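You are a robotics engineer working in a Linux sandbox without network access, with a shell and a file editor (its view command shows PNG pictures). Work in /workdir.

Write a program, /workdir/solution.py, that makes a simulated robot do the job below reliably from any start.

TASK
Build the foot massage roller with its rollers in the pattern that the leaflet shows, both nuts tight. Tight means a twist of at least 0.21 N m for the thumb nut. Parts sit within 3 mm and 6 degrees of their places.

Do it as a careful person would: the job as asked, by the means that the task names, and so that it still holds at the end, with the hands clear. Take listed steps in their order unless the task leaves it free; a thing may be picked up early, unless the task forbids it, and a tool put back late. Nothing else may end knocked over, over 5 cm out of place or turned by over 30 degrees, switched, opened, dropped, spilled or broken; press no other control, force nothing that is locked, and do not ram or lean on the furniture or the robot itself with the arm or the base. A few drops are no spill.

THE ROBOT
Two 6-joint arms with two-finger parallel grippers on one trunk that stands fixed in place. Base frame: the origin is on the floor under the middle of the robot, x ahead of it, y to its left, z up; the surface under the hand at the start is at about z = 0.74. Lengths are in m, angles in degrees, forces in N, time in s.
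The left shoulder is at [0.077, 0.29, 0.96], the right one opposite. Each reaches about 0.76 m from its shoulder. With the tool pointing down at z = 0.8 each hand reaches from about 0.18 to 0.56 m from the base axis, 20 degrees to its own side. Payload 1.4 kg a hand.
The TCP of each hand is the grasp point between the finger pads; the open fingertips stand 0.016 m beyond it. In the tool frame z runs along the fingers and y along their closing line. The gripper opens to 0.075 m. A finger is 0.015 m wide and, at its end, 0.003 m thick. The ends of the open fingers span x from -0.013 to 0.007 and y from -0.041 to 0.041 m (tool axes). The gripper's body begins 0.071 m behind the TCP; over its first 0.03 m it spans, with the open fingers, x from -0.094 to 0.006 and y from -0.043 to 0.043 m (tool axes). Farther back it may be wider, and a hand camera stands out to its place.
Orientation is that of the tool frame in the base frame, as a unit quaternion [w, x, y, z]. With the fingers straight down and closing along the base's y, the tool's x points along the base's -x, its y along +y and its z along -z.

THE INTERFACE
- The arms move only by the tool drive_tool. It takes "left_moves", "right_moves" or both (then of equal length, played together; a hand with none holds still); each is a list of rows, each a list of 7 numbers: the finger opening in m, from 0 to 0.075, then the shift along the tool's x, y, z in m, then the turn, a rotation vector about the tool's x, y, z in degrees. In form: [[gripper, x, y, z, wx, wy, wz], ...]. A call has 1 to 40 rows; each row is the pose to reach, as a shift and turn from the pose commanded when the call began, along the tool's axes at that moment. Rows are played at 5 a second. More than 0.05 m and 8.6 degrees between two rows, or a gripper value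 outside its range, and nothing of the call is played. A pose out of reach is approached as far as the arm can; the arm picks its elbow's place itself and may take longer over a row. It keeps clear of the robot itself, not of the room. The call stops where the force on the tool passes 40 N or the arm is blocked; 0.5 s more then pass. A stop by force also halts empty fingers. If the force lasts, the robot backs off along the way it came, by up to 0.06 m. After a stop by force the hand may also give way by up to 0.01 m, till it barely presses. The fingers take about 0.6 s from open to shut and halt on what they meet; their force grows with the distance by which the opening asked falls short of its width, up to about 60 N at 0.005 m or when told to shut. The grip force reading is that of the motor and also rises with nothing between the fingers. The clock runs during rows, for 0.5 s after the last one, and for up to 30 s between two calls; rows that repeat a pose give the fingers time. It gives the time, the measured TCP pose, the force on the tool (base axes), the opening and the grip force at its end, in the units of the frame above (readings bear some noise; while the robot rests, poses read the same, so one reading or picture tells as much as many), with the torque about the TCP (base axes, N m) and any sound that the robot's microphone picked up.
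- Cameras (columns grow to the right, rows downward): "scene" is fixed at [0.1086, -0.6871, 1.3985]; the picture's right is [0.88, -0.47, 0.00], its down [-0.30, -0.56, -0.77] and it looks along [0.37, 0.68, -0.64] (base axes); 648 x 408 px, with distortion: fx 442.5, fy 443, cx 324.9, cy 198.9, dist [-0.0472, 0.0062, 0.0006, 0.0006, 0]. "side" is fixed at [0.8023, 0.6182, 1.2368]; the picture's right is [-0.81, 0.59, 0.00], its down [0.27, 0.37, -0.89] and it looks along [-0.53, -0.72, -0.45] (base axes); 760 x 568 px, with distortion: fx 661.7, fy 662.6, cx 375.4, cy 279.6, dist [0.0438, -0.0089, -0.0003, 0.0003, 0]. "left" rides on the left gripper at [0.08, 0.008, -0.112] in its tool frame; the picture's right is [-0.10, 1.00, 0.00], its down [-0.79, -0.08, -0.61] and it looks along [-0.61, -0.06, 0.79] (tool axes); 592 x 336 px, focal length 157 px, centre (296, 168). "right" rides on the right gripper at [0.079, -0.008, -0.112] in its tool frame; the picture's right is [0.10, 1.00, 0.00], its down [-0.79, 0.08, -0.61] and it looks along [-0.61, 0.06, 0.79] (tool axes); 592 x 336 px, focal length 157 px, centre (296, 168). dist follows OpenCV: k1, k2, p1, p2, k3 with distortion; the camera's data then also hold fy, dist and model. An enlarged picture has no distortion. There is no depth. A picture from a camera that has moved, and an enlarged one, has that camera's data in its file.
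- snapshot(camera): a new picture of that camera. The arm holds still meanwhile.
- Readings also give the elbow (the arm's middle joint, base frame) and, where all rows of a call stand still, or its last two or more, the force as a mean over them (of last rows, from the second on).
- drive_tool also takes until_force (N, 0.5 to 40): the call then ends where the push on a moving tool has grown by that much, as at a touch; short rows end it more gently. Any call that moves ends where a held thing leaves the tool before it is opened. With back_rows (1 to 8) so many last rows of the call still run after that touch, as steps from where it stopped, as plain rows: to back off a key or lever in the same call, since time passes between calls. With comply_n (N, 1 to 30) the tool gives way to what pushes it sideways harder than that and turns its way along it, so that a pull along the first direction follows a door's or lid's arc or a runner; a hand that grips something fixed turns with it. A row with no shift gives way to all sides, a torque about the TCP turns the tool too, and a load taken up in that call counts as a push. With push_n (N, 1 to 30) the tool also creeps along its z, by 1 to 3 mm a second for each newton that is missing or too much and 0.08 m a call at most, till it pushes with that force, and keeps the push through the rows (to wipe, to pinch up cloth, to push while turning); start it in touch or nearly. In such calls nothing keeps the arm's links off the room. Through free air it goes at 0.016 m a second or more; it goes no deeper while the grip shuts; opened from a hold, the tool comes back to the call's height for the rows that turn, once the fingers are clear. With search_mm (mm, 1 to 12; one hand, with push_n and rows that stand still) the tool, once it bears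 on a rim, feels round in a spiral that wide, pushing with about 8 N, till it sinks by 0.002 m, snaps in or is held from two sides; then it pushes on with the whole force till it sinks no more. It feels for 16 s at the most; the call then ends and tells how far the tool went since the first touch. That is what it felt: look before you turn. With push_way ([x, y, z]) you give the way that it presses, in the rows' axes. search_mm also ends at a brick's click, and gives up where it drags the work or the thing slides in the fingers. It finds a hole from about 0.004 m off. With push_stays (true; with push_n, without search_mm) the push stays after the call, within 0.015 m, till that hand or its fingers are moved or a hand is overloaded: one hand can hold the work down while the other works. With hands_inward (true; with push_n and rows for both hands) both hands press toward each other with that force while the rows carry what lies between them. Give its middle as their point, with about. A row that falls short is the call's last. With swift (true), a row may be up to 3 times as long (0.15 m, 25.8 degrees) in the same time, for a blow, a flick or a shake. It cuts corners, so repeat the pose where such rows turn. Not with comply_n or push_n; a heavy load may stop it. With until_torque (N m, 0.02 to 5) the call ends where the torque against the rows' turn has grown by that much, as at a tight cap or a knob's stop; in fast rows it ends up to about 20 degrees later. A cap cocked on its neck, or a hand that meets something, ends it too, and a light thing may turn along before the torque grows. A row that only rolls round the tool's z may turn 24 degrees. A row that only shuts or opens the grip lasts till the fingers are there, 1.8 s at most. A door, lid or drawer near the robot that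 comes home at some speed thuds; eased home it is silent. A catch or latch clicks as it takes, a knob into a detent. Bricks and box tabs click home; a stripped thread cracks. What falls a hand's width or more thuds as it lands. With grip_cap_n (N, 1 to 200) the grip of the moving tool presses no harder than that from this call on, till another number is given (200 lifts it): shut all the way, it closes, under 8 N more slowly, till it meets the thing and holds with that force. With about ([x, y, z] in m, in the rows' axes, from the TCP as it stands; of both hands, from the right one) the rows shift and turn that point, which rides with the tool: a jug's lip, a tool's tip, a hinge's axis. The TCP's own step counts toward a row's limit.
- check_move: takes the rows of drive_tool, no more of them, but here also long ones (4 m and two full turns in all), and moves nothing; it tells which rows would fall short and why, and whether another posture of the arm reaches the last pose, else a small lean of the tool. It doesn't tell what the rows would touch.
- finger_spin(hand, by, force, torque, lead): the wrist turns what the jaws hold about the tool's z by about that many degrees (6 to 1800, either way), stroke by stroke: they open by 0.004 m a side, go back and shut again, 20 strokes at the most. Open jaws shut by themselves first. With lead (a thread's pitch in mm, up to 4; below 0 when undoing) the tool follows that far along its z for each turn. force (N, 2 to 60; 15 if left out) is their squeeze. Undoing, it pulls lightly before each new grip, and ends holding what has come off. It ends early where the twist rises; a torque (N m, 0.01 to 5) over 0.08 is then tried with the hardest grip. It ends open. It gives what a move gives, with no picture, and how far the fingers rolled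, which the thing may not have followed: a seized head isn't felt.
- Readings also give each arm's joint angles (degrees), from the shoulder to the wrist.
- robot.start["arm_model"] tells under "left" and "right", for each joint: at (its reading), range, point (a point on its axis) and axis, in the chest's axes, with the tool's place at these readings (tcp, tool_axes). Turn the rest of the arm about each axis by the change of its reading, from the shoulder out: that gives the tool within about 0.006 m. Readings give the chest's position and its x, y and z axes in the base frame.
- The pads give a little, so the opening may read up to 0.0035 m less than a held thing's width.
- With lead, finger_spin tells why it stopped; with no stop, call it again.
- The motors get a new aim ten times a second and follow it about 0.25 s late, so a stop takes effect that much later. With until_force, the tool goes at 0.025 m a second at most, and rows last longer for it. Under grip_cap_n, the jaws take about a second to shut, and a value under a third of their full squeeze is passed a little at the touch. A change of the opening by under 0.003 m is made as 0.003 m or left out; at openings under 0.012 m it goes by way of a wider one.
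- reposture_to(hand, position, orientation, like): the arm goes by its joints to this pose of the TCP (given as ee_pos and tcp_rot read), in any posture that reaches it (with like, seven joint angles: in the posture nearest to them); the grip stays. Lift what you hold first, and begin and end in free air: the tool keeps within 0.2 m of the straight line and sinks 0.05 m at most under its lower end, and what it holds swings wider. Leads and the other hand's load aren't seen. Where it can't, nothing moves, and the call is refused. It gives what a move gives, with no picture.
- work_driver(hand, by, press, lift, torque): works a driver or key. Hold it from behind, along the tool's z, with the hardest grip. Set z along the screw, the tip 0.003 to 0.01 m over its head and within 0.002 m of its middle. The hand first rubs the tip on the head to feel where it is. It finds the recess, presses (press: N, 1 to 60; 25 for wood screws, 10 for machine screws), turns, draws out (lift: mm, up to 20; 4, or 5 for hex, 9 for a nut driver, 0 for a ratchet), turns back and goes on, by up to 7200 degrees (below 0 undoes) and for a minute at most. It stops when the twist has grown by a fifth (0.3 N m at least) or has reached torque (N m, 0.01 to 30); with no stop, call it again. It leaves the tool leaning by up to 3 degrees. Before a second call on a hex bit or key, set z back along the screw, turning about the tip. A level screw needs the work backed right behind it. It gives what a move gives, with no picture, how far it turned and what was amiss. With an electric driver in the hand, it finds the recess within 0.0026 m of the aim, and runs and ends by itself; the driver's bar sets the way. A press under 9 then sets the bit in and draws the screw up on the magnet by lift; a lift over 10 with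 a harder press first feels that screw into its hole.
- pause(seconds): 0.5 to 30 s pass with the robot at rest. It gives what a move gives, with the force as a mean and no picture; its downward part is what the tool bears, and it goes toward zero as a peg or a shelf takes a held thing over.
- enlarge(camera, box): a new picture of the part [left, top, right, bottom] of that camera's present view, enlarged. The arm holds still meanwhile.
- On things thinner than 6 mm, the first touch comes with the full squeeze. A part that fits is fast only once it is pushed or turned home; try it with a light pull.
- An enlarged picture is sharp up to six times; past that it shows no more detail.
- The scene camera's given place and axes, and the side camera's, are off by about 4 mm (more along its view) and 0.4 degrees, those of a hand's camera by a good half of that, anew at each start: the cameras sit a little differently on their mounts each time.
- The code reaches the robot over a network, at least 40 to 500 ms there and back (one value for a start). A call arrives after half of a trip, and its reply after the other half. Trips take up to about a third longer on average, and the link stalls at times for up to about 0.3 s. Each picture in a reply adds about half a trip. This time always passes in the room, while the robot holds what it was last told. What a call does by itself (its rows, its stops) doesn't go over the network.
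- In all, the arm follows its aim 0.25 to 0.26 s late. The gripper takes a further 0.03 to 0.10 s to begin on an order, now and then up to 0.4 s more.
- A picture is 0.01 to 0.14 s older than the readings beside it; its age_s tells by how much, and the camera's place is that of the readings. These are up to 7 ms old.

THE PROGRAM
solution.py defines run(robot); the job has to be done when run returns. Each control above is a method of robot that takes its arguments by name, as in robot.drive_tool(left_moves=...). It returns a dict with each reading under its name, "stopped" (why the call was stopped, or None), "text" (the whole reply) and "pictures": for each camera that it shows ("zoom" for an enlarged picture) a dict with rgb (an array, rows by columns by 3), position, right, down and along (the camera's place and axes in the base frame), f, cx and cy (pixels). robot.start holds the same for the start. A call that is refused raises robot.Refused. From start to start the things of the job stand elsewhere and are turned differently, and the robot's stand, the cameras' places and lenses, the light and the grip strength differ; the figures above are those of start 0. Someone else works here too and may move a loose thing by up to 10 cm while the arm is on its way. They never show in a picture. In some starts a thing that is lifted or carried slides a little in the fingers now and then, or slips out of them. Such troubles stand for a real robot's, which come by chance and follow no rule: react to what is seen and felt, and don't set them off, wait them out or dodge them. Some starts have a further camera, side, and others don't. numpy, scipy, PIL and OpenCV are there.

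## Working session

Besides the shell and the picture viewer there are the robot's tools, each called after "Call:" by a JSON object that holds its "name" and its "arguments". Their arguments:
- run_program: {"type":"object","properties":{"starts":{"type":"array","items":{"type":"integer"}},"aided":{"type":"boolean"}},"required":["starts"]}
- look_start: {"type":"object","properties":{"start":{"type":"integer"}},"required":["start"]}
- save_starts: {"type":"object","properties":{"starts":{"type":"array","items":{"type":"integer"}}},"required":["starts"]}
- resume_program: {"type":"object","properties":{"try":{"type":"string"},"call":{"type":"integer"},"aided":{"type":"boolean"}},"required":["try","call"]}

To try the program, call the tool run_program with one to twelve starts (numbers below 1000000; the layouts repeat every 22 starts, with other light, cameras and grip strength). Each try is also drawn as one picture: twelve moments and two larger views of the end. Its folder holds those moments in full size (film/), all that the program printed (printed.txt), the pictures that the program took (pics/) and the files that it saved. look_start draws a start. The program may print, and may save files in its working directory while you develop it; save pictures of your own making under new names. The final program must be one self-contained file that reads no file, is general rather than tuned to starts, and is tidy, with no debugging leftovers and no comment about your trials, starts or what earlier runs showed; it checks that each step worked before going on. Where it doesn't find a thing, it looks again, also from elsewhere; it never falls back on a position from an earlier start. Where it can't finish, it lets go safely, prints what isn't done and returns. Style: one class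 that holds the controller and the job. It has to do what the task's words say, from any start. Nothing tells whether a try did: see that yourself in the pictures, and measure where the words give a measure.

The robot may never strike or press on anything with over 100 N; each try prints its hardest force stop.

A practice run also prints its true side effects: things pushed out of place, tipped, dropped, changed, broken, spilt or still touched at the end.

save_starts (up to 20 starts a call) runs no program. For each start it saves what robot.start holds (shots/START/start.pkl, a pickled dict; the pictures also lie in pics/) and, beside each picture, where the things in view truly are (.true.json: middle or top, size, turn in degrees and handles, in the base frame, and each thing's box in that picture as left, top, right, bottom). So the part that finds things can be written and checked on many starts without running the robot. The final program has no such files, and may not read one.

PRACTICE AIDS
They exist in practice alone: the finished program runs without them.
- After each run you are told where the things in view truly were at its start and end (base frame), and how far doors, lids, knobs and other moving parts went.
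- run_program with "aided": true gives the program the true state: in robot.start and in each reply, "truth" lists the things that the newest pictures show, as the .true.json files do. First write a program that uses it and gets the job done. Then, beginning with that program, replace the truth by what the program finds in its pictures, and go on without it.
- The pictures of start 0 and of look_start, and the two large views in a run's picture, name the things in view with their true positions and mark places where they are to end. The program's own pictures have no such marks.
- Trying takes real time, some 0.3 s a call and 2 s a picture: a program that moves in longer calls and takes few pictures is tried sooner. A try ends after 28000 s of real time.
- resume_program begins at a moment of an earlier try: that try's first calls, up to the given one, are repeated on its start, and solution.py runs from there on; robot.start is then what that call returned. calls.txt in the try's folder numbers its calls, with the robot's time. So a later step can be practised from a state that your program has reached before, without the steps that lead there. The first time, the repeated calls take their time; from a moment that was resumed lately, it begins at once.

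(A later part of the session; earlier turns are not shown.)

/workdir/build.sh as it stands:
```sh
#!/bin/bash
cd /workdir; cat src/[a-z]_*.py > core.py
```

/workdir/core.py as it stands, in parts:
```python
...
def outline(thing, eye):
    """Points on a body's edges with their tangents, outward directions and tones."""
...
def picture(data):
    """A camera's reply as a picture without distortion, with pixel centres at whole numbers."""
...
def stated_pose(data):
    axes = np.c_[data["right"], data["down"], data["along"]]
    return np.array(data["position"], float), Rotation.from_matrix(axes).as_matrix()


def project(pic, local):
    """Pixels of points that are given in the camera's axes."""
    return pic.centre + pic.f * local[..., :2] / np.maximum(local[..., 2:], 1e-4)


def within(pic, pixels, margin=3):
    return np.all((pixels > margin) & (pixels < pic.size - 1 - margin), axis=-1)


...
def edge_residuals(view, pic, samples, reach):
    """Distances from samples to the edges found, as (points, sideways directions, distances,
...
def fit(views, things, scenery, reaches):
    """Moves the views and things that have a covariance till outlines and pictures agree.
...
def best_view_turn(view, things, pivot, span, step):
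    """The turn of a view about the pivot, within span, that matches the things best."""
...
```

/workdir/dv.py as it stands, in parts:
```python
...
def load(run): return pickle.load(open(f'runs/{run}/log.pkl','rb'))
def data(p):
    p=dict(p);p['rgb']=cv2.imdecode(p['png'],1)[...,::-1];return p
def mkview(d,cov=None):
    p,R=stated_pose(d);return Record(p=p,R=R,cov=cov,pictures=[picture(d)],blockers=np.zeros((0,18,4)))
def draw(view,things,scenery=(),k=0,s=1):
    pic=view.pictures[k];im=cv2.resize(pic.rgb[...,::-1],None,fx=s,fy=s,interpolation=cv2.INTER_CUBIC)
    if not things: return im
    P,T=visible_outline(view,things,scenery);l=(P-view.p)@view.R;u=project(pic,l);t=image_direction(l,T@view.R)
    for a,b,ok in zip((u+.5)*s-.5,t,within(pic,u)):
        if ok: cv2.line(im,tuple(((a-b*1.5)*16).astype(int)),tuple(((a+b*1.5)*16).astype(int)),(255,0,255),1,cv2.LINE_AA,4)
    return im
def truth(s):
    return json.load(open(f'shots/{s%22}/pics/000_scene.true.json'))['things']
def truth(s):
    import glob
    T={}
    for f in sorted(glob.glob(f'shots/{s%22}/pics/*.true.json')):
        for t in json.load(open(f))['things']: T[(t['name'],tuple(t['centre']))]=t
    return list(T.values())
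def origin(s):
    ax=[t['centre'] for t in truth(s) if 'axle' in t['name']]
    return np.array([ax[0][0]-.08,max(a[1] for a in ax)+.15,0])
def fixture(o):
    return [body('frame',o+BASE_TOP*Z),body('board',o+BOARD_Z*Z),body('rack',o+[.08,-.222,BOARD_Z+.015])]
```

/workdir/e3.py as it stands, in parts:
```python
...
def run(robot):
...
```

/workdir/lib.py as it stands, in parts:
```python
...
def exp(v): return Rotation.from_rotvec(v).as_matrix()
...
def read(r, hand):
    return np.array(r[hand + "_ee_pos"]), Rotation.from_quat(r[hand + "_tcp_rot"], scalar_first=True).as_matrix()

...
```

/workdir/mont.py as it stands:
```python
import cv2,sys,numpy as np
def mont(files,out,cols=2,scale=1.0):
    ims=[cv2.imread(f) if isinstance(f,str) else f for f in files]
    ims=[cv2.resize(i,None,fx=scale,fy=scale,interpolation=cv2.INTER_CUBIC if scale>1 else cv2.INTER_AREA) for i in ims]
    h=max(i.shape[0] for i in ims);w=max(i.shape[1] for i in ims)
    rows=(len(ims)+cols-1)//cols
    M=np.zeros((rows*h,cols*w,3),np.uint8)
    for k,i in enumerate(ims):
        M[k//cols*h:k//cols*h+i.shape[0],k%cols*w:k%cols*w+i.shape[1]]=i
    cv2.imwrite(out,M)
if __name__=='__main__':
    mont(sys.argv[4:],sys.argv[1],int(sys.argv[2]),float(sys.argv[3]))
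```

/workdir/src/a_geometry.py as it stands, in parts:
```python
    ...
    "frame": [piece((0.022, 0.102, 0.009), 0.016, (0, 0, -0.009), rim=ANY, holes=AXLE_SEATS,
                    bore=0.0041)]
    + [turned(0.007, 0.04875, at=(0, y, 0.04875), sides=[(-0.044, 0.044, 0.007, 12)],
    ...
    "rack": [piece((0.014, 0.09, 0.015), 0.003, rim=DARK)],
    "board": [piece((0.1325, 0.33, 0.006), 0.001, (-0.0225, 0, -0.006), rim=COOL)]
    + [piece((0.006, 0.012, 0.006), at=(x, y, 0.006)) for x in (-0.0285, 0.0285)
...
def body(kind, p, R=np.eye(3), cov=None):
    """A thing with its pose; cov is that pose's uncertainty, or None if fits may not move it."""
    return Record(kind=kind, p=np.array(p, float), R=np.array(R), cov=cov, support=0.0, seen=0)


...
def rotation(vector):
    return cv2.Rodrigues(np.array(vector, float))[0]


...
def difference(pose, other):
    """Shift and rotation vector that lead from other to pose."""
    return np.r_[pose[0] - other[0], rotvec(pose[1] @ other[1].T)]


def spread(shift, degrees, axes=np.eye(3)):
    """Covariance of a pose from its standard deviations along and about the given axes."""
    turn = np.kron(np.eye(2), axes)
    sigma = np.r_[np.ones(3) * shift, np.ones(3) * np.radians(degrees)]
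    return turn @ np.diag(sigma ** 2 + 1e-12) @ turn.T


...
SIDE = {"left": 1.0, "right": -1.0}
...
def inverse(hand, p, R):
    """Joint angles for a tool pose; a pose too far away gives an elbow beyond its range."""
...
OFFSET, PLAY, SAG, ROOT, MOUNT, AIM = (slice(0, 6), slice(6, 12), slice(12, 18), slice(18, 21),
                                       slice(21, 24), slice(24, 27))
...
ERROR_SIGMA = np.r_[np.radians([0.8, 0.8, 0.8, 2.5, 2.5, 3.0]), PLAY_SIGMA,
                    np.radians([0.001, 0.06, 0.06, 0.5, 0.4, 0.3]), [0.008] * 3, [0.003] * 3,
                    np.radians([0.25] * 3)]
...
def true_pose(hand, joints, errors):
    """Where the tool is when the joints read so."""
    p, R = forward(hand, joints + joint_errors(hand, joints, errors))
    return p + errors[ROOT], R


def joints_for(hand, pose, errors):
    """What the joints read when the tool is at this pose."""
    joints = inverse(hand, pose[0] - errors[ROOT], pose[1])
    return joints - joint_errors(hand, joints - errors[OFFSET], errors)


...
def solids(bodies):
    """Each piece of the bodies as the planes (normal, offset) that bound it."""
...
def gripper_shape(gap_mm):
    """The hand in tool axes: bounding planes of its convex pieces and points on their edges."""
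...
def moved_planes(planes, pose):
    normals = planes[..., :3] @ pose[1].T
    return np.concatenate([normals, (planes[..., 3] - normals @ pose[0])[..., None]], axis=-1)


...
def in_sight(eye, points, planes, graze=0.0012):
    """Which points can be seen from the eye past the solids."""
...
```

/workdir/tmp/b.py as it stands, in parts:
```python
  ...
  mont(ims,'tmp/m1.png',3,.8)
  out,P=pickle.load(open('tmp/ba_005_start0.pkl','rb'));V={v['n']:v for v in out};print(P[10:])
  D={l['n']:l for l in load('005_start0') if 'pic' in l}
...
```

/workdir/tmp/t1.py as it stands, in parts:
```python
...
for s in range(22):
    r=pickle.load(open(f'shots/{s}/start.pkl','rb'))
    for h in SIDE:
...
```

```bash
cd /workdir && python3 - <<'E'
s=open('src/a_geometry.py').read()
s=s.replace('''def joints_for(hand''','''def camera_pose(hand, joints, errors, mount):
    p, R = true_pose(hand, joints, errors)
    return p + R @ (mount[0] + errors[MOUNT]), R @ rotation(errors[AIM]) @ mount[1]


def joints_for(hand''')
s=s.replace('''def spread(''','''def compose(pose, local):
    return pose[0] + pose[1] @ local[0], pose[1] @ local[1]


def invert(pose):
    return -pose[0] @ pose[1], pose[1].T


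def spread(''')
open('src/a_geometry.py','w').write(s)
E
./build.sh; cat > tmp/ekf.py <<'E'
from dv import *
def hand_view(arm,d):
    j=inverse(arm.hand,*compose(stated_pose(d),invert(arm.mount)))
    keep=np.ones(27);keep[PLAY]=np.exp(-abs(j-arm.seen_at)/.01);arm.seen_at=j
    arm.errors=arm.errors*keep;arm.cov=arm.cov*np.outer(keep,keep)+np.diag((1-keep**2)*ERROR_SIGMA**2)
    pose=camera_pose(arm.hand,j,arm.errors,arm.mount)
    J=np.array([difference(camera_pose(arm.hand,j,arm.errors+1e-5*e,arm.mount),pose) for e in np.eye(27)]).T/1e-5
    S=J@arm.cov@J.T+spread(.00015,.02)
    return Record(p=pose[0],R=pose[1],cov=S,prior=(pose,S,J),pictures=[picture(d)],blockers=moved_planes(gripper_shape(75)[0],true_pose(arm.hand,j,arm.errors)),j=j)
def learn(arm,v):
    pose,S,J=v.prior
    K=arm.cov@J.T@np.linalg.inv(S)
    for _ in range(3):
        arm.errors=arm.errors+K@difference((v.p,v.R),camera_pose(arm.hand,v.j,arm.errors,arm.mount))
    arm.cov=arm.cov-K@(S-v.cov)@K.T
def run_log(run,h,verbose=True):
    L=load(run);o=origin(int(run.split('start')[1]));F=fixture(o)
    arm=None;out=[]
    for l in L:
        if 'pic' in l and l['k'].get('camera')==h and l['k'].get('box')==[148,0,444,168]:
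            d=data(l['pic']);r=l['last']
            if arm is None:
                p=np.array(r[h+'_ee_pos']);R=Rotation.from_quat(r[h+'_tcp_rot'],scalar_first=True).as_matrix()
                arm=Record(hand=h,mount=compose(invert((p,R)),stated_pose(d)),errors=np.zeros(27),cov=np.diag(ERROR_SIGMA**2),seen_at=np.zeros(6));first=True
            t=time.time()
            v=hand_view(arm,d);tp=true_pose(h,v.j,arm.errors)
            if first:
                piv=tp[0]-.15*tp[1][:,2]
                for span,step in ((.15,.025),(.03,.008)):
                    T=best_view_turn(v,F,piv,span,step);v.p=piv+T@(v.p-piv);v.R=T@v.R
            fit([v],F,[],[.006,.004,.002,.001,.0007] if len(out)<4 else [.003,.0015,.0007]);first=False
            learn(arm,v)
            if verbose:print(l['n'],difference(true_pose(h,v.j,arm.errors),tp)*[1e3,1e3,1e3,57,57,57],np.sqrt(np.diag(v.cov))*[1e3,1e3,1e3,57,57,57],[(f.seen,round(float(f.support),2)) for f in F],round(time.time()-t,2))
            out.append(v)
    if verbose:print(np.degrees(arm.errors[OFFSET]),np.degrees(arm.errors[SAG]),arm.errors[18:24]*1e3)
    return out,F
if __name__=='__main__':
    out,F=run_log(sys.argv[1],sys.argv[2])
    mont([draw(v,F) for v in out[:6]],'tmp/m0.png',2,1.3)
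E
./py tmp/ekf.py 005_start3 left
```

```text
18 [-3.11  3.07  7.97 -0.15 -0.01  1.03] [0.63 0.57 1.14 0.09 0.14 0.09] [(172, 0.92), (85, 0.84), (7, 0.86)] 0.24
20 [ 1.3  -4.68 -5.64 -0.12 -0.33 -0.22] [0.82 0.65 0.7  0.13 0.15 0.07] [(167, 0.92), (56, 0.45), (0, 0.0)] 0.06
22 [ 1.04 -0.99 -0.55 -0.11 -0.1  -0.08] [0.54 0.57 0.67 0.08 0.12 0.07] [(192, 0.92), (72, 0.72), (37, 0.97)] 0.06
24 [-0.4  -0.56  0.37  0.02 -0.06 -0.19] [0.6  0.44 0.42 0.09 0.11 0.05] [(148, 0.82), (58, 0.6), (0, 0.0)] 0.05
26 [ 0.26  0.31  2.03 -0.07 -0.01  0.14] [0.49 0.31 0.38 0.05 0.1  0.05] [(181, 0.91), (63, 0.6), (19, 0.89)] 0.04
28 [ 1.39  0.87 -0.09  0.09 -0.1   0.18] [0.67 0.44 0.41 0.09 0.12 0.05] [(176, 0.85), (60, 0.52), (0, 0.0)] 0.04
30 [-0.33 -0.11 -0.28  0.04 -0.01 -0.05] [0.55 0.43 0.47 0.09 0.11 0.07] [(148, 0.91), (54, 0.44), (0, 0.0)] 0.04
32 [ 0.42  0.3   0.33 -0.01 -0.05  0.1 ] [0.47 0.29 0.31 0.05 0.09 0.05] [(163, 0.87), (65, 0.65), (0, 0.0)] 0.04
34 [ 0.39  0.21 -1.42  0.06  0.1   0.1 ] [0.43 0.29 0.37 0.05 0.08 0.06] [(168, 0.92), (56, 0.75), (0, 0.0)] 0.04
36 [-0.19  0.2  -0.31  0.02  0.1   0.01] [0.34 0.34 0.41 0.05 0.07 0.05] [(168, 0.92), (73, 0.77), (18, 0.78)] 0.04
38 [-0.39 -0.69  0.22 -0.05 -0.03 -0.16] [0.49 0.32 0.34 0.07 0.09 0.05] [(172, 0.88), (59, 0.58), (0, 0.0)] 0.04
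40 [-0.66 -0.31  0.2   0.    0.06 -0.09] [0.44 0.33 0.39 0.07 0.08 0.06] [(169, 0.88), (66, 0.52), (0, 0.0)] 0.04
42 [-0.34 -0.66 -1.3   0.12  0.05 -0.01] [0.32 0.42 0.43 0.05 0.07 0.06] [(194, 0.93), (83, 0.67), (41, 0.88)] 0.04
44 [-0.63 -0.58  0.02  0.01 -0.04 -0.14] [0.41 0.34 0.48 0.04 0.08 0.05] [(164, 0.91), (98, 0.87), (10, 0.8)] 0.04
46 [ 0.43  0.35  0.07 -0.01 -0.05  0.06] [0.35 0.28 0.35 0.04 0.07 0.04] [(198, 0.9), (84, 0.85), (51, 0.88)] 0.04
48 [-1.09 -1.09 -0.18 -0.02  0.05 -0.25] [0.33 0.33 0.36 0.05 0.06 0.04] [(197, 0.89), (88, 0.78), (40, 0.85)] 0.04
50 [-0.58 -0.41  0.33 -0.04  0.06 -0.09] [0.39 0.29 0.31 0.06 0.07 0.05] [(166, 0.84), (54, 0.76), (0, 0.0)] 0.04
52 [ 0.69  1.3   0.5   0.07 -0.    0.16] [0.37 0.26 0.3  0.05 0.07 0.04] [(165, 0.85), (65, 0.57), (0, 0.0)] 0.04
54 [ 0.38  0.12 -0.43 -0.01  0.06  0.15] [0.33 0.27 0.34 0.05 0.06 0.05] [(175, 0.92), (77, 0.83), (7, 0.71)] 0.04
56 [-0.33 -0.3  -0.35  0.04  0.08  0.01] [0.38 0.3  0.39 0.06 0.07 0.05] [(173, 0.93), (66, 0.7), (8, 1.0)] 0.04
58 [ 0.01 -0.03 -0.41  0.03 -0.04 -0.01] [0.42 0.35 0.4  0.07 0.09 0.05] [(170, 0.92), (63, 0.56), (19, 0.95)] 0.04
60 [ 0.49  0.37  0.18  0.01 -0.05  0.04] [0.47 0.34 0.34 0.07 0.08 0.05] [(173, 0.87), (61, 0.51), (5, 1.0)] 0.04
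63 [ 0.14  0.64 -0.69  0.13  0.09  0.04] [0.47 0.31 0.33 0.07 0.09 0.05] [(174, 0.87), (57, 0.53), (0, 0.0)] 0.04
66 [ 0.21  0.02  0.14 -0.01 -0.05 -0.  ] [0.42 0.28 0.31 0.06 0.07 0.04] [(180, 0.86), (64, 0.55), (8, 1.0)] 0.04
69 [-0.13  0.08 -0.46  0.06  0.07  0.  ] [0.43 0.27 0.31 0.06 0.08 0.04] [(176, 0.85), (59, 0.56), (0, 0.0)] 0.04
72 [-1.12 -1.42  0.22 -0.06 -0.02 -0.26] [0.41 0.25 0.3  0.05 0.07 0.04] [(182, 0.87), (66, 0.53), (8, 1.0)] 0.04
75 [-0.24 -0.19 -0.28  0.01  0.05 -0.02] [0.42 0.26 0.3  0.06 0.08 0.04] [(173, 0.87), (57, 0.56), (0, 0.0)] 0.04
78 [-0.1  -0.25  0.1  -0.03 -0.02 -0.04] [0.39 0.25 0.29 0.05 0.07 0.04] [(180, 0.87), (64, 0.56), (8, 1.0)] 0.04
81 [ 0.84  0.72  0.04  0.03 -0.07  0.11] [0.39 0.25 0.28 0.05 0.07 0.04] [(182, 0.89), (66, 0.56), (8, 1.0)] 0.04
84 [-0.04  0.11 -0.3   0.06  0.03  0.  ] [0.34 0.22 0.28 0.05 0.06 0.04] [(181, 0.86), (66, 0.55), (9, 0.89)] 0.04
87 [-0.83 -0.8  -0.15 -0.01  0.04 -0.15] [0.34 0.23 0.26 0.05 0.06 0.04] [(182, 0.86), (66, 0.55), (9, 0.89)] 0.04
90 [-0.47 -0.53  0.01 -0.01 -0.01 -0.12] [0.34 0.24 0.26 0.05 0.06 0.04] [(181, 0.88), (66, 0.5), (8, 1.0)] 0.04
93 [-0.05 -0.35  0.15 -0.04 -0.05 -0.05] [0.33 0.22 0.27 0.05 0.06 0.04] [(193, 0.87), (69, 0.55), (15, 1.0)] 0.04
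96 [ 0.86  0.96 -0.1   0.05 -0.04  0.15] [0.32 0.21 0.27 0.04 0.06 0.04] [(189, 0.83), (68, 0.54), (14, 0.86)] 0.04
[ 0.05  0.15  0.23 -1.47  0.54  0.67] [ 0.    0.04  0.03  0.41  0.08 -0.  ] [-4.94 -1.02  7.46  2.02  3.32 -4.88]
```

View /workdir/tmp/m0.png

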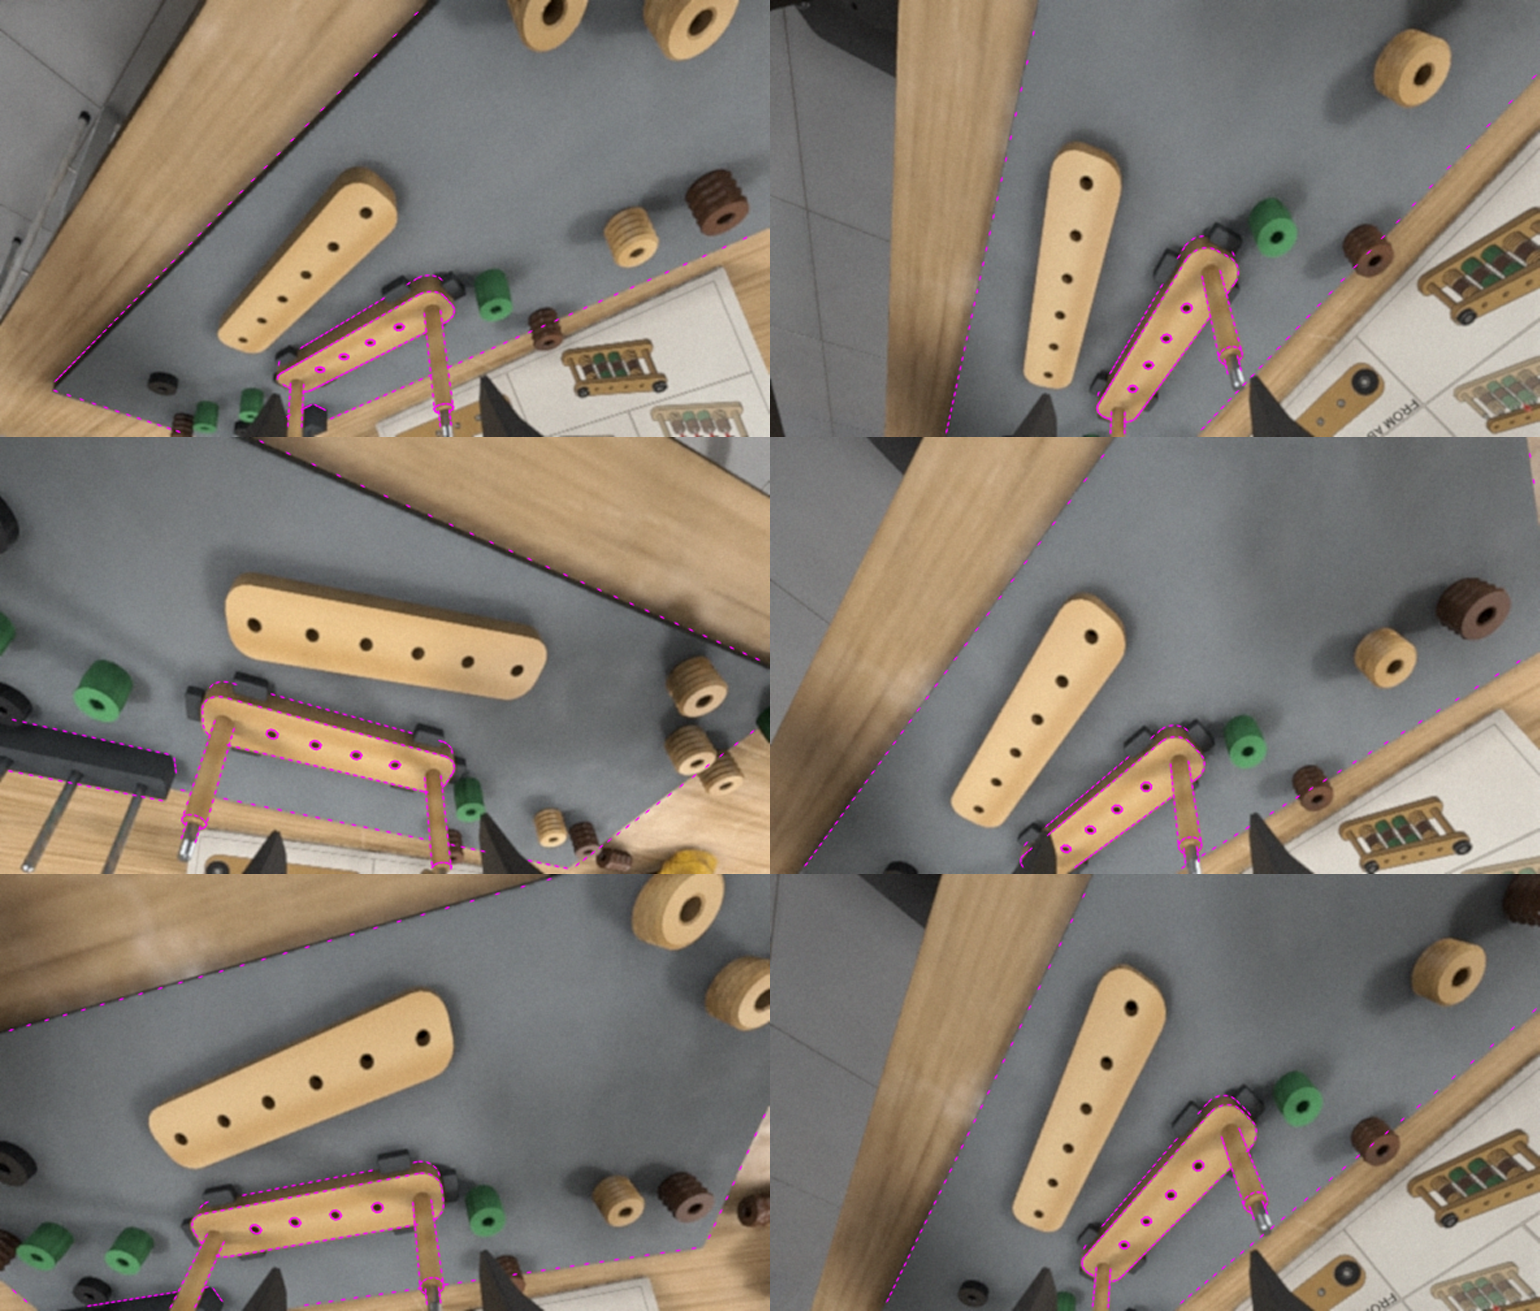

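```bash
cd /workdir && sed -i 's/piece((0.1325, 0.33, 0.006), 0.001, (-0.0225, 0, -0.006)/piece((0.13, 0.33, 0.006), 0.001, (-0.025, 0, -0.006)/' src/a_geometry.py && ./build.sh && cat > tmp/t2.py <<'E'
from dv import *
sys.path.insert(0,'tmp')
from ekf import *
from collections import defaultdict
for run in ('005_start0','005_start3'):
  G=defaultdict(list)
  for h in SIDE:
    out,F=run_log(run,h,False)
    for v in out[3:22]:
        for f in F:
            S=outline(f,v.p);vis=in_sight(v.p,S[0],np.r_[solids(F),v.blockers])&within(v.pictures[0],project(v.pictures[0],(S[0]-v.p)@v.R))
            if not vis.any(): continue
            S=[c[vis] for c in S]
            P,n,d,w,no=edge_residuals(v,v.pictures[0],S,.002)
            for p,o,nn,dd,ww,t,tn in zip(P-f.p,S[2],n,d,w,S[1],S[3]):
                if ww<.5: continue
                key=(f.kind,tuple(np.round(o[:2]*.55).astype(int)) if p[2]<.001 or f.kind=='rack' else (int(np.sign(p[1])),), round(p[2],3) if abs(t[2])<.5 else 'side'+str(p[2]>.0975),int(tn))
                G[key].append(np.r_[dd*1e3,nn@o,nn[2]])
  for k in sorted(G,key=str):
    a=np.array(G[k])
    if len(a)>25: print(run[-1],str(k).replace('np.int64','').replace('np.float64',''),len(a),np.median(a,0),round(np.median(abs(a[:,0]-np.median(a[:,0]))),2))
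E
./py tmp/t2.py
```

```text
0 ('board', ((-1), (0)), (-0.012), 2) 669 [-0.09  0.99 -0.12] 0.23
0 ('board', ((-1), (0)), (0.0), 2) 448 [0.06 1.   0.07] 0.21
0 ('board', ((0), (-1)), (0.0), 2) 208 [0.16 0.77 0.64] 0.25
0 ('board', ((0), (1)), (0.0), 2) 100 [0.05 0.74 0.67] 0.19
0 ('frame', (-1,), 'sideFalse', 0) 641 [-0.05  1.    0.  ] 0.16
0 ('frame', (-1,), 'sideTrue', 0) 82 [-0.15  1.   -0.  ] 0.19
0 ('frame', (-1,), (0.097), 0) 148 [ 0.03  0.91 -0.28] 0.39
0 ('frame', (1,), 'sideFalse', 0) 736 [-0.05  1.   -0.  ] 0.19
0 ('frame', (1,), 'sideTrue', 0) 133 [-0.28  1.    0.  ] 0.19
0 ('frame', (1,), (0.097), 0) 234 [-0.09  0.85 -0.34] 0.54
0 ('frame', ((-1), (0)), (-0.018), 0) 722 [-0.22  0.9  -0.45] 0.21
0 ('frame', ((-1), (0)), (0.0), 0) 1012 [ 0.1   0.88 -0.47] 0.08
0 ('frame', ((-1), (0)), (0.0), 1) 150 [-0.43  0.86 -0.51] 0.1
0 ('frame', ((0), (-1)), (0.0), 0) 123 [0.26 0.94 0.24] 0.19
0 ('frame', ((0), (-1)), (0.0), 1) 150 [-0.39  0.92  0.12] 0.2
0 ('frame', ((0), (0)), (-0.018), 0) 99 [-0.15  0.94 -0.33] 0.18
0 ('frame', ((0), (0)), (0.0), 0) 228 [0.07 0.94 0.1 ] 0.15
0 ('frame', ((0), (0)), (0.0), 1) 594 [-0.44  0.91  0.01] 0.16
0 ('frame', ((0), (1)), (-0.018), 0) 31 [-0.24  0.99 -0.12] 0.58
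0 ('frame', ((0), (1)), (0.0), 0) 125 [0.24 0.95 0.07] 0.16
0 ('frame', ((0), (1)), (0.0), 1) 148 [-0.54  0.93 -0.1 ] 0.22
0 ('frame', ((1), (0)), (0.0), 0) 880 [0.04 0.83 0.56] 0.07
0 ('frame', ((1), (0)), (0.0), 1) 147 [-0.42  0.85  0.53] 0.14
0 ('rack', ((-1), (0)), (-0.015), 1) 453 [ 0.03  0.78 -0.63] 0.07
0 ('rack', ((0), (1)), (-0.015), 1) 52 [-0.02  0.96 -0.26] 0.14
0 ('rack', ((1), (0)), (0.015), 1) 208 [-0.06  0.72  0.7 ] 0.09
3 ('board', ((-1), (0)), (-0.012), 2) 573 [-0.05  0.99 -0.11] 0.24
3 ('board', ((-1), (0)), (0.0), 2) 511 [-0.01  1.    0.06] 0.18
3 ('board', ((0), (-1)), (0.0), 2) 253 [0.07 0.76 0.66] 0.13
3 ('board', ((0), (1)), (0.0), 2) 76 [-0.97  0.74  0.67] 0.55
3 ('board', ((1), (0)), (0.0), 2) 127 [2.29 0.64 0.77] 0.86
3 ('frame', (-1,), 'sideFalse', 0) 651 [-0.08  1.    0.  ] 0.21
3 ('frame', (-1,), 'sideTrue', 0) 82 [-0.18  1.   -0.  ] 0.37
3 ('frame', (-1,), (0.097), 0) 158 [-0.02  0.9  -0.3 ] 0.3
3 ('frame', (1,), 'sideFalse', 0) 679 [-0.09  1.   -0.  ] 0.17
3 ('frame', (1,), 'sideTrue', 0) 138 [-0.19  1.   -0.  ] 0.38
3 ('frame', (1,), (0.097), 0) 195 [-0.03  0.87 -0.28] 0.78
3 ('frame', ((-1), (0)), (-0.018), 0) 706 [ 0.05  0.9  -0.43] 0.32
3 ('frame', ((-1), (0)), (0.0), 0) 997 [ 0.06  0.89 -0.45] 0.1
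3 ('frame', ((-1), (0)), (0.0), 1) 149 [-0.89  0.87 -0.5 ] 0.26
3 ('frame', ((0), (-1)), (0.0), 0) 125 [0.28 0.94 0.25] 0.3
3 ('frame', ((0), (-1)), (0.0), 1) 150 [-0.51  0.92  0.14] 0.27
3 ('frame', ((0), (0)), (-0.018), 0) 94 [-0.22  0.94 -0.35] 0.2
3 ('frame', ((0), (0)), (0.0), 0) 219 [0.02 0.94 0.06] 0.21
3 ('frame', ((0), (0)), (0.0), 1) 599 [-0.65  0.91  0.01] 0.24
3 ('frame', ((0), (1)), (-0.018), 0) 30 [-0.84  0.99 -0.14] 0.76
3 ('frame', ((0), (1)), (0.0), 0) 118 [0.06 0.96 0.03] 0.22
3 ('frame', ((0), (1)), (0.0), 1) 149 [-0.81  0.92 -0.12] 0.49
3 ('frame', ((1), (0)), (0.0), 0) 883 [0.07 0.84 0.55] 0.08
3 ('frame', ((1), (0)), (0.0), 1) 150 [-0.61  0.86  0.51] 0.13
3 ('rack', ((-1), (0)), (-0.015), 1) 516 [-0.04  0.78 -0.62] 0.14
3 ('rack', ((0), (-1)), (0.015), 1) 31 [0.28 0.77 0.63] 0.12
3 ('rack', ((0), (1)), (-0.015), 1) 53 [-0.37  0.96 -0.27] 0.28
3 ('rack', ((1), (0)), (0.015), 1) 326 [-0.16  0.69  0.72] 0.14
```

```bash
cd /workdir && cat > tmp/t2.py <<'E'
from dv import *
sys.path.insert(0,'tmp')
from ekf import *
from collections import defaultdict
def edges(views,F):
    G=defaultdict(list);f=F[1]
    for v in views:
            S=outline(f,v.p);vis=in_sight(v.p,S[0],np.r_[solids(F),v.blockers])&within(v.pictures[0],project(v.pictures[0],(S[0]-v.p)@v.R))
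            if not vis.any(): continue
            S=[c[vis] for c in S]
            P,n,d,w,no=edge_residuals(v,v.pictures[0],S,.008)
            for p,o,nn,dd,ww in zip(P-f.p,S[2],n,d,w):
                if ww>.5:G[tuple(np.round(o[:2]).astype(int).tolist())].append(dd*1e3/(nn@o))
    return [(k,len(G[k]),round(float(np.median(G[k])),1)) for k in sorted(G)]
for run in ('005_start0','005_start3'):
  for h in SIDE:
    out,F=run_log(run,h,False);print(run,edges(out[3:],F))
    if h=='left' and run[-1]=='0': mont([draw(v,F) for v in out[:4]],'tmp/m0.png',2,1.3)
for s in range(22):
    r=pickle.load(open(f'shots/{s}/start.pkl','rb'));F=fixture(origin(s))
    A=[body('axle',t['centre']) for t in truth(s) if 'axle' in t['name']]+[body(t['name'].split()[0],t['centre']) for t in truth(s) if 'axle' not in t['name'] and 'roller' in t['name'] and t['tilt']==0]
    V=[mkview(r['pictures'][c],spread(.005,.4)) for c in ('scene','side')]
    fit(V,[F[0],F[2]]+A,F,[.008,.005,.003,.002])
    print(s,origin(s),edges(V,F))
E
./py tmp/t2.py
```

```text
005_start0 [((-1, 0), 963, -0.1), ((0, -1), 46, 0.0), ((0, 1), 102, 0.1), ((1, 0), 819, 8.2)]
005_start0 [((-1, 0), 800, -0.0), ((0, -1), 191, 0.2), ((0, 1), 109, -0.2), ((1, 0), 546, 8.2)]
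005_start3 [((-1, 0), 977, 0.0), ((0, -1), 99, 3.0), ((0, 1), 80, -1.2), ((1, 0), 810, 6.3)]
005_start3 [((-1, 0), 744, -0.1), ((0, -1), 221, 0.1), ((0, 1), 47, -0.3), ((1, 0), 449, 8.6)]
0 [ 0.45 -0.07  0.  ] [((-1, 0), 97, -1.5), ((0, -1), 33, -0.0), ((0, 1), 34, -0.3), ((1, 0), 73, 8.2)]
1 [ 0.4  -0.02  0.  ] [((-1, 0), 91, -0.3), ((0, -1), 30, 0.0), ((0, 1), 37, -0.8), ((1, 0), 90, 4.5)]
2 [0.45 0.08 0.  ] [((-1, 0), 96, -1.6), ((0, -1), 34, -0.2), ((0, 1), 36, -0.9), ((1, 0), 82, 2.6)]
3 [ 0.45 -0.07  0.  ] [((-1, 0), 87, -1.2), ((0, -1), 35, -0.9), ((0, 1), 35, -0.4), ((1, 0), 83, 4.0)]
4 [0.4  0.03 0.  ] [((-1, 0), 94, -1.3), ((0, -1), 32, -0.8), ((0, 1), 40, -0.1), ((1, 0), 80, 1.9)]
5 [ 0.4  -0.12  0.  ] [((-1, 0), 69, -0.9), ((0, -1), 35, -4.9), ((0, 1), 28, -1.4), ((1, 0), 76, 6.6)]
6 [0.5  0.08 0.  ] [((-1, 0), 96, -1.0), ((0, -1), 31, -1.1), ((0, 1), 38, -0.6), ((1, 0), 82, 3.4)]
7 [ 0.4  -0.12  0.  ] [((-1, 0), 93, -1.2), ((0, -1), 32, -1.1), ((0, 1), 34, -0.1), ((1, 0), 76, 1.4)]
8 [0.55 0.03 0.  ] [((-1, 0), 92, -0.3), ((0, -1), 33, 0.1), ((0, 1), 38, -0.6), ((1, 0), 79, 9.3)]
9 [ 0.5  -0.07  0.  ] [((-1, 0), 98, -0.5), ((0, -1), 29, -0.8), ((0, 1), 37, -0.8), ((1, 0), 83, 6.1)]
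10 [0.45 0.08 0.  ] [((-1, 0), 81, -0.9), ((0, -1), 31, -0.8), ((0, 1), 40, 0.3), ((1, 0), 84, 4.5)]
11 [ 0.5  -0.02  0.  ] [((-1, 0), 88, -0.6), ((0, -1), 34, 0.2), ((0, 1), 36, -0.1), ((1, 0), 89, 3.0)]
12 [ 0.5  -0.12  0.  ] [((-1, 0), 90, -0.5), ((0, -1), 31, -1.1), ((0, 1), 39, -0.1), ((1, 0), 86, 9.0)]
13 [ 0.45 -0.02  0.  ] [((-1, 0), 70, -1.6), ((0, -1), 30, -0.9), ((0, 1), 35, -0.6), ((1, 0), 80, 3.4)]
14 [ 0.4  -0.12  0.  ] [((-1, 0), 82, -0.9), ((0, -1), 35, -5.5), ((0, 1), 34, -1.1), ((1, 0), 74, 3.8)]
15 [ 0.4  -0.12  0.  ] [((-1, 0), 71, -0.7), ((0, -1), 37, -0.4), ((0, 1), 34, -1.3), ((1, 0), 80, 3.4)]
16 [0.5  0.03 0.  ] [((-1, 0), 97, 0.5), ((0, -1), 32, 2.2), ((0, 1), 38, -0.5), ((1, 0), 85, 0.5)]
17 [ 0.4  -0.12  0.  ] [((-1, 0), 88, -1.2), ((0, -1), 39, -0.3), ((0, 1), 36, -0.8), ((1, 0), 79, 4.7)]
18 [0.55 0.03 0.  ] [((-1, 0), 76, -1.4), ((0, -1), 39, -0.5), ((0, 1), 35, -1.4), ((1, 0), 71, 3.7)]
19 [0.45 0.03 0.  ] [((-1, 0), 89, -1.0), ((0, -1), 37, -0.6), ((0, 1), 37, -0.1), ((1, 0), 78, 5.1)]
20 [ 0.45 -0.12  0.  ] [((-1, 0), 76, -0.8), ((0, -1), 39, -10.2), ((0, 1), 33, -1.2), ((1, 0), 68, 5.5)]
21 [ 0.4  -0.02  0.  ] [((-1, 0), 40, -4.7), ((0, -1), 36, -4.5), ((0, 1), 36, 1.7), ((1, 0), 26, 7.5)]
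```

View /workdir/tmp/m0.png

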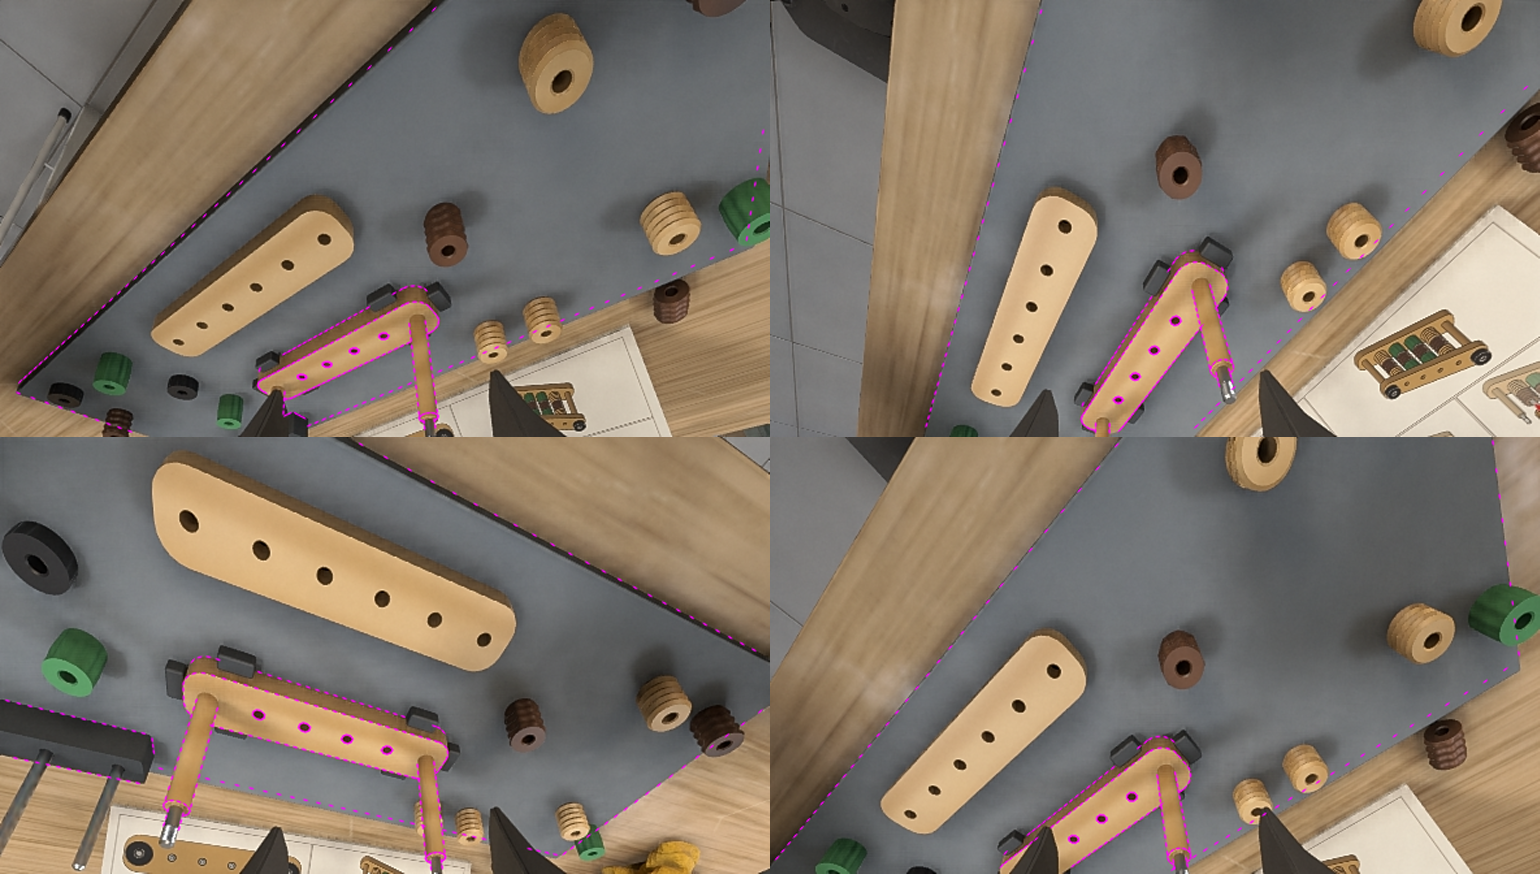

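```bash
cd /workdir && sed -i 's/piece((0.13, 0.33, 0.006), 0.001, (-0.025, 0, -0.006)/piece((0.135, 0.33, 0.006), 0.001, (-0.02, 0, -0.006)/; s/bore=0.0041)/bore=0.0037)/' src/a_geometry.py && ./build.sh && ./py tmp/t2.py
```

```text
005_start0 [((-1, 0), 957, -0.1), ((0, -1), 44, -1.3), ((0, 1), 110, 0.1), ((1, 0), 789, -0.5)]
005_start0 [((-1, 0), 796, -0.2), ((0, -1), 194, 0.0), ((0, 1), 107, -0.2), ((1, 0), 627, -1.1)]
005_start3 [((-1, 0), 964, -0.2), ((0, -1), 90, -0.4), ((0, 1), 90, 0.1), ((1, 0), 804, -0.3)]
005_start3 [((-1, 0), 747, -0.2), ((0, -1), 223, 0.0), ((0, 1), 46, -0.2), ((1, 0), 550, -1.1)]
0 [ 0.45 -0.07  0.  ] [((-1, 0), 97, -1.5), ((0, -1), 35, -0.0), ((0, 1), 36, -0.4), ((1, 0), 95, -0.3)]
1 [ 0.4  -0.02  0.  ] [((-1, 0), 91, -0.3), ((0, -1), 32, 0.0), ((0, 1), 39, -0.8), ((1, 0), 93, 0.1)]
2 [0.45 0.08 0.  ] [((-1, 0), 96, -1.7), ((0, -1), 35, -0.4), ((0, 1), 39, -0.8), ((1, 0), 80, 0.2)]
3 [ 0.45 -0.07  0.  ] [((-1, 0), 87, -1.2), ((0, -1), 36, -0.9), ((0, 1), 37, -0.4), ((1, 0), 83, 0.0)]
4 [0.4  0.03 0.  ] [((-1, 0), 94, -1.2), ((0, -1), 33, -0.8), ((0, 1), 42, -0.1), ((1, 0), 79, -0.6)]
5 [ 0.4  -0.12  0.  ] [((-1, 0), 69, -0.8), ((0, -1), 36, -5.1), ((0, 1), 30, -1.4), ((1, 0), 80, 0.2)]
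6 [0.5  0.08 0.  ] [((-1, 0), 100, -1.0), ((0, -1), 33, -1.1), ((0, 1), 40, -0.6), ((1, 0), 86, -0.3)]
7 [ 0.4  -0.12  0.  ] [((-1, 0), 93, -1.2), ((0, -1), 33, -1.1), ((0, 1), 36, -0.2), ((1, 0), 85, -0.7)]
8 [0.55 0.03 0.  ] [((-1, 0), 93, -0.3), ((0, -1), 34, 0.1), ((0, 1), 40, -0.8), ((1, 0), 83, -0.5)]
9 [ 0.5  -0.07  0.  ] [((-1, 0), 98, -0.5), ((0, -1), 30, -0.8), ((0, 1), 39, -0.8), ((1, 0), 84, -0.7)]
10 [0.45 0.08 0.  ] [((-1, 0), 81, -0.9), ((0, -1), 32, -0.9), ((0, 1), 42, 0.4), ((1, 0), 85, -0.5)]
11 [ 0.5  -0.02  0.  ] [((-1, 0), 88, -0.6), ((0, -1), 35, 0.2), ((0, 1), 38, -0.1), ((1, 0), 95, -0.3)]
12 [ 0.5  -0.12  0.  ] [((-1, 0), 90, -0.5), ((0, -1), 31, -1.1), ((0, 1), 41, -0.2), ((1, 0), 90, -0.8)]
13 [ 0.45 -0.02  0.  ] [((-1, 0), 69, -1.6), ((0, -1), 30, -0.9), ((0, 1), 36, -0.7), ((1, 0), 79, -1.6)]
14 [ 0.4  -0.12  0.  ] [((-1, 0), 82, -0.9), ((0, -1), 36, -5.3), ((0, 1), 34, -1.1), ((1, 0), 74, -6.1)]
15 [ 0.4  -0.12  0.  ] [((-1, 0), 70, -0.7), ((0, -1), 39, -0.5), ((0, 1), 35, -1.3), ((1, 0), 81, -0.1)]
16 [0.5  0.03 0.  ] [((-1, 0), 97, 0.5), ((0, -1), 32, 2.2), ((0, 1), 39, -0.6), ((1, 0), 86, -6.3)]
17 [ 0.4  -0.12  0.  ] [((-1, 0), 92, -1.3), ((0, -1), 41, -0.3), ((0, 1), 38, -0.8), ((1, 0), 80, 0.2)]
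18 [0.55 0.03 0.  ] [((-1, 0), 79, -1.4), ((0, -1), 41, -0.5), ((0, 1), 36, -1.5), ((1, 0), 71, 0.3)]
19 [0.45 0.03 0.  ] [((-1, 0), 89, -1.0), ((0, -1), 37, -0.6), ((0, 1), 39, -0.1), ((1, 0), 81, -1.4)]
20 [ 0.45 -0.12  0.  ] [((-1, 0), 77, -0.7), ((0, -1), 40, -6.0), ((0, 1), 34, -1.1), ((1, 0), 74, 0.1)]
21 [ 0.4  -0.02  0.  ] [((-1, 0), 40, -4.7), ((0, -1), 38, -4.5), ((0, 1), 37, 1.7), ((1, 0), 79, 10.2)]
```

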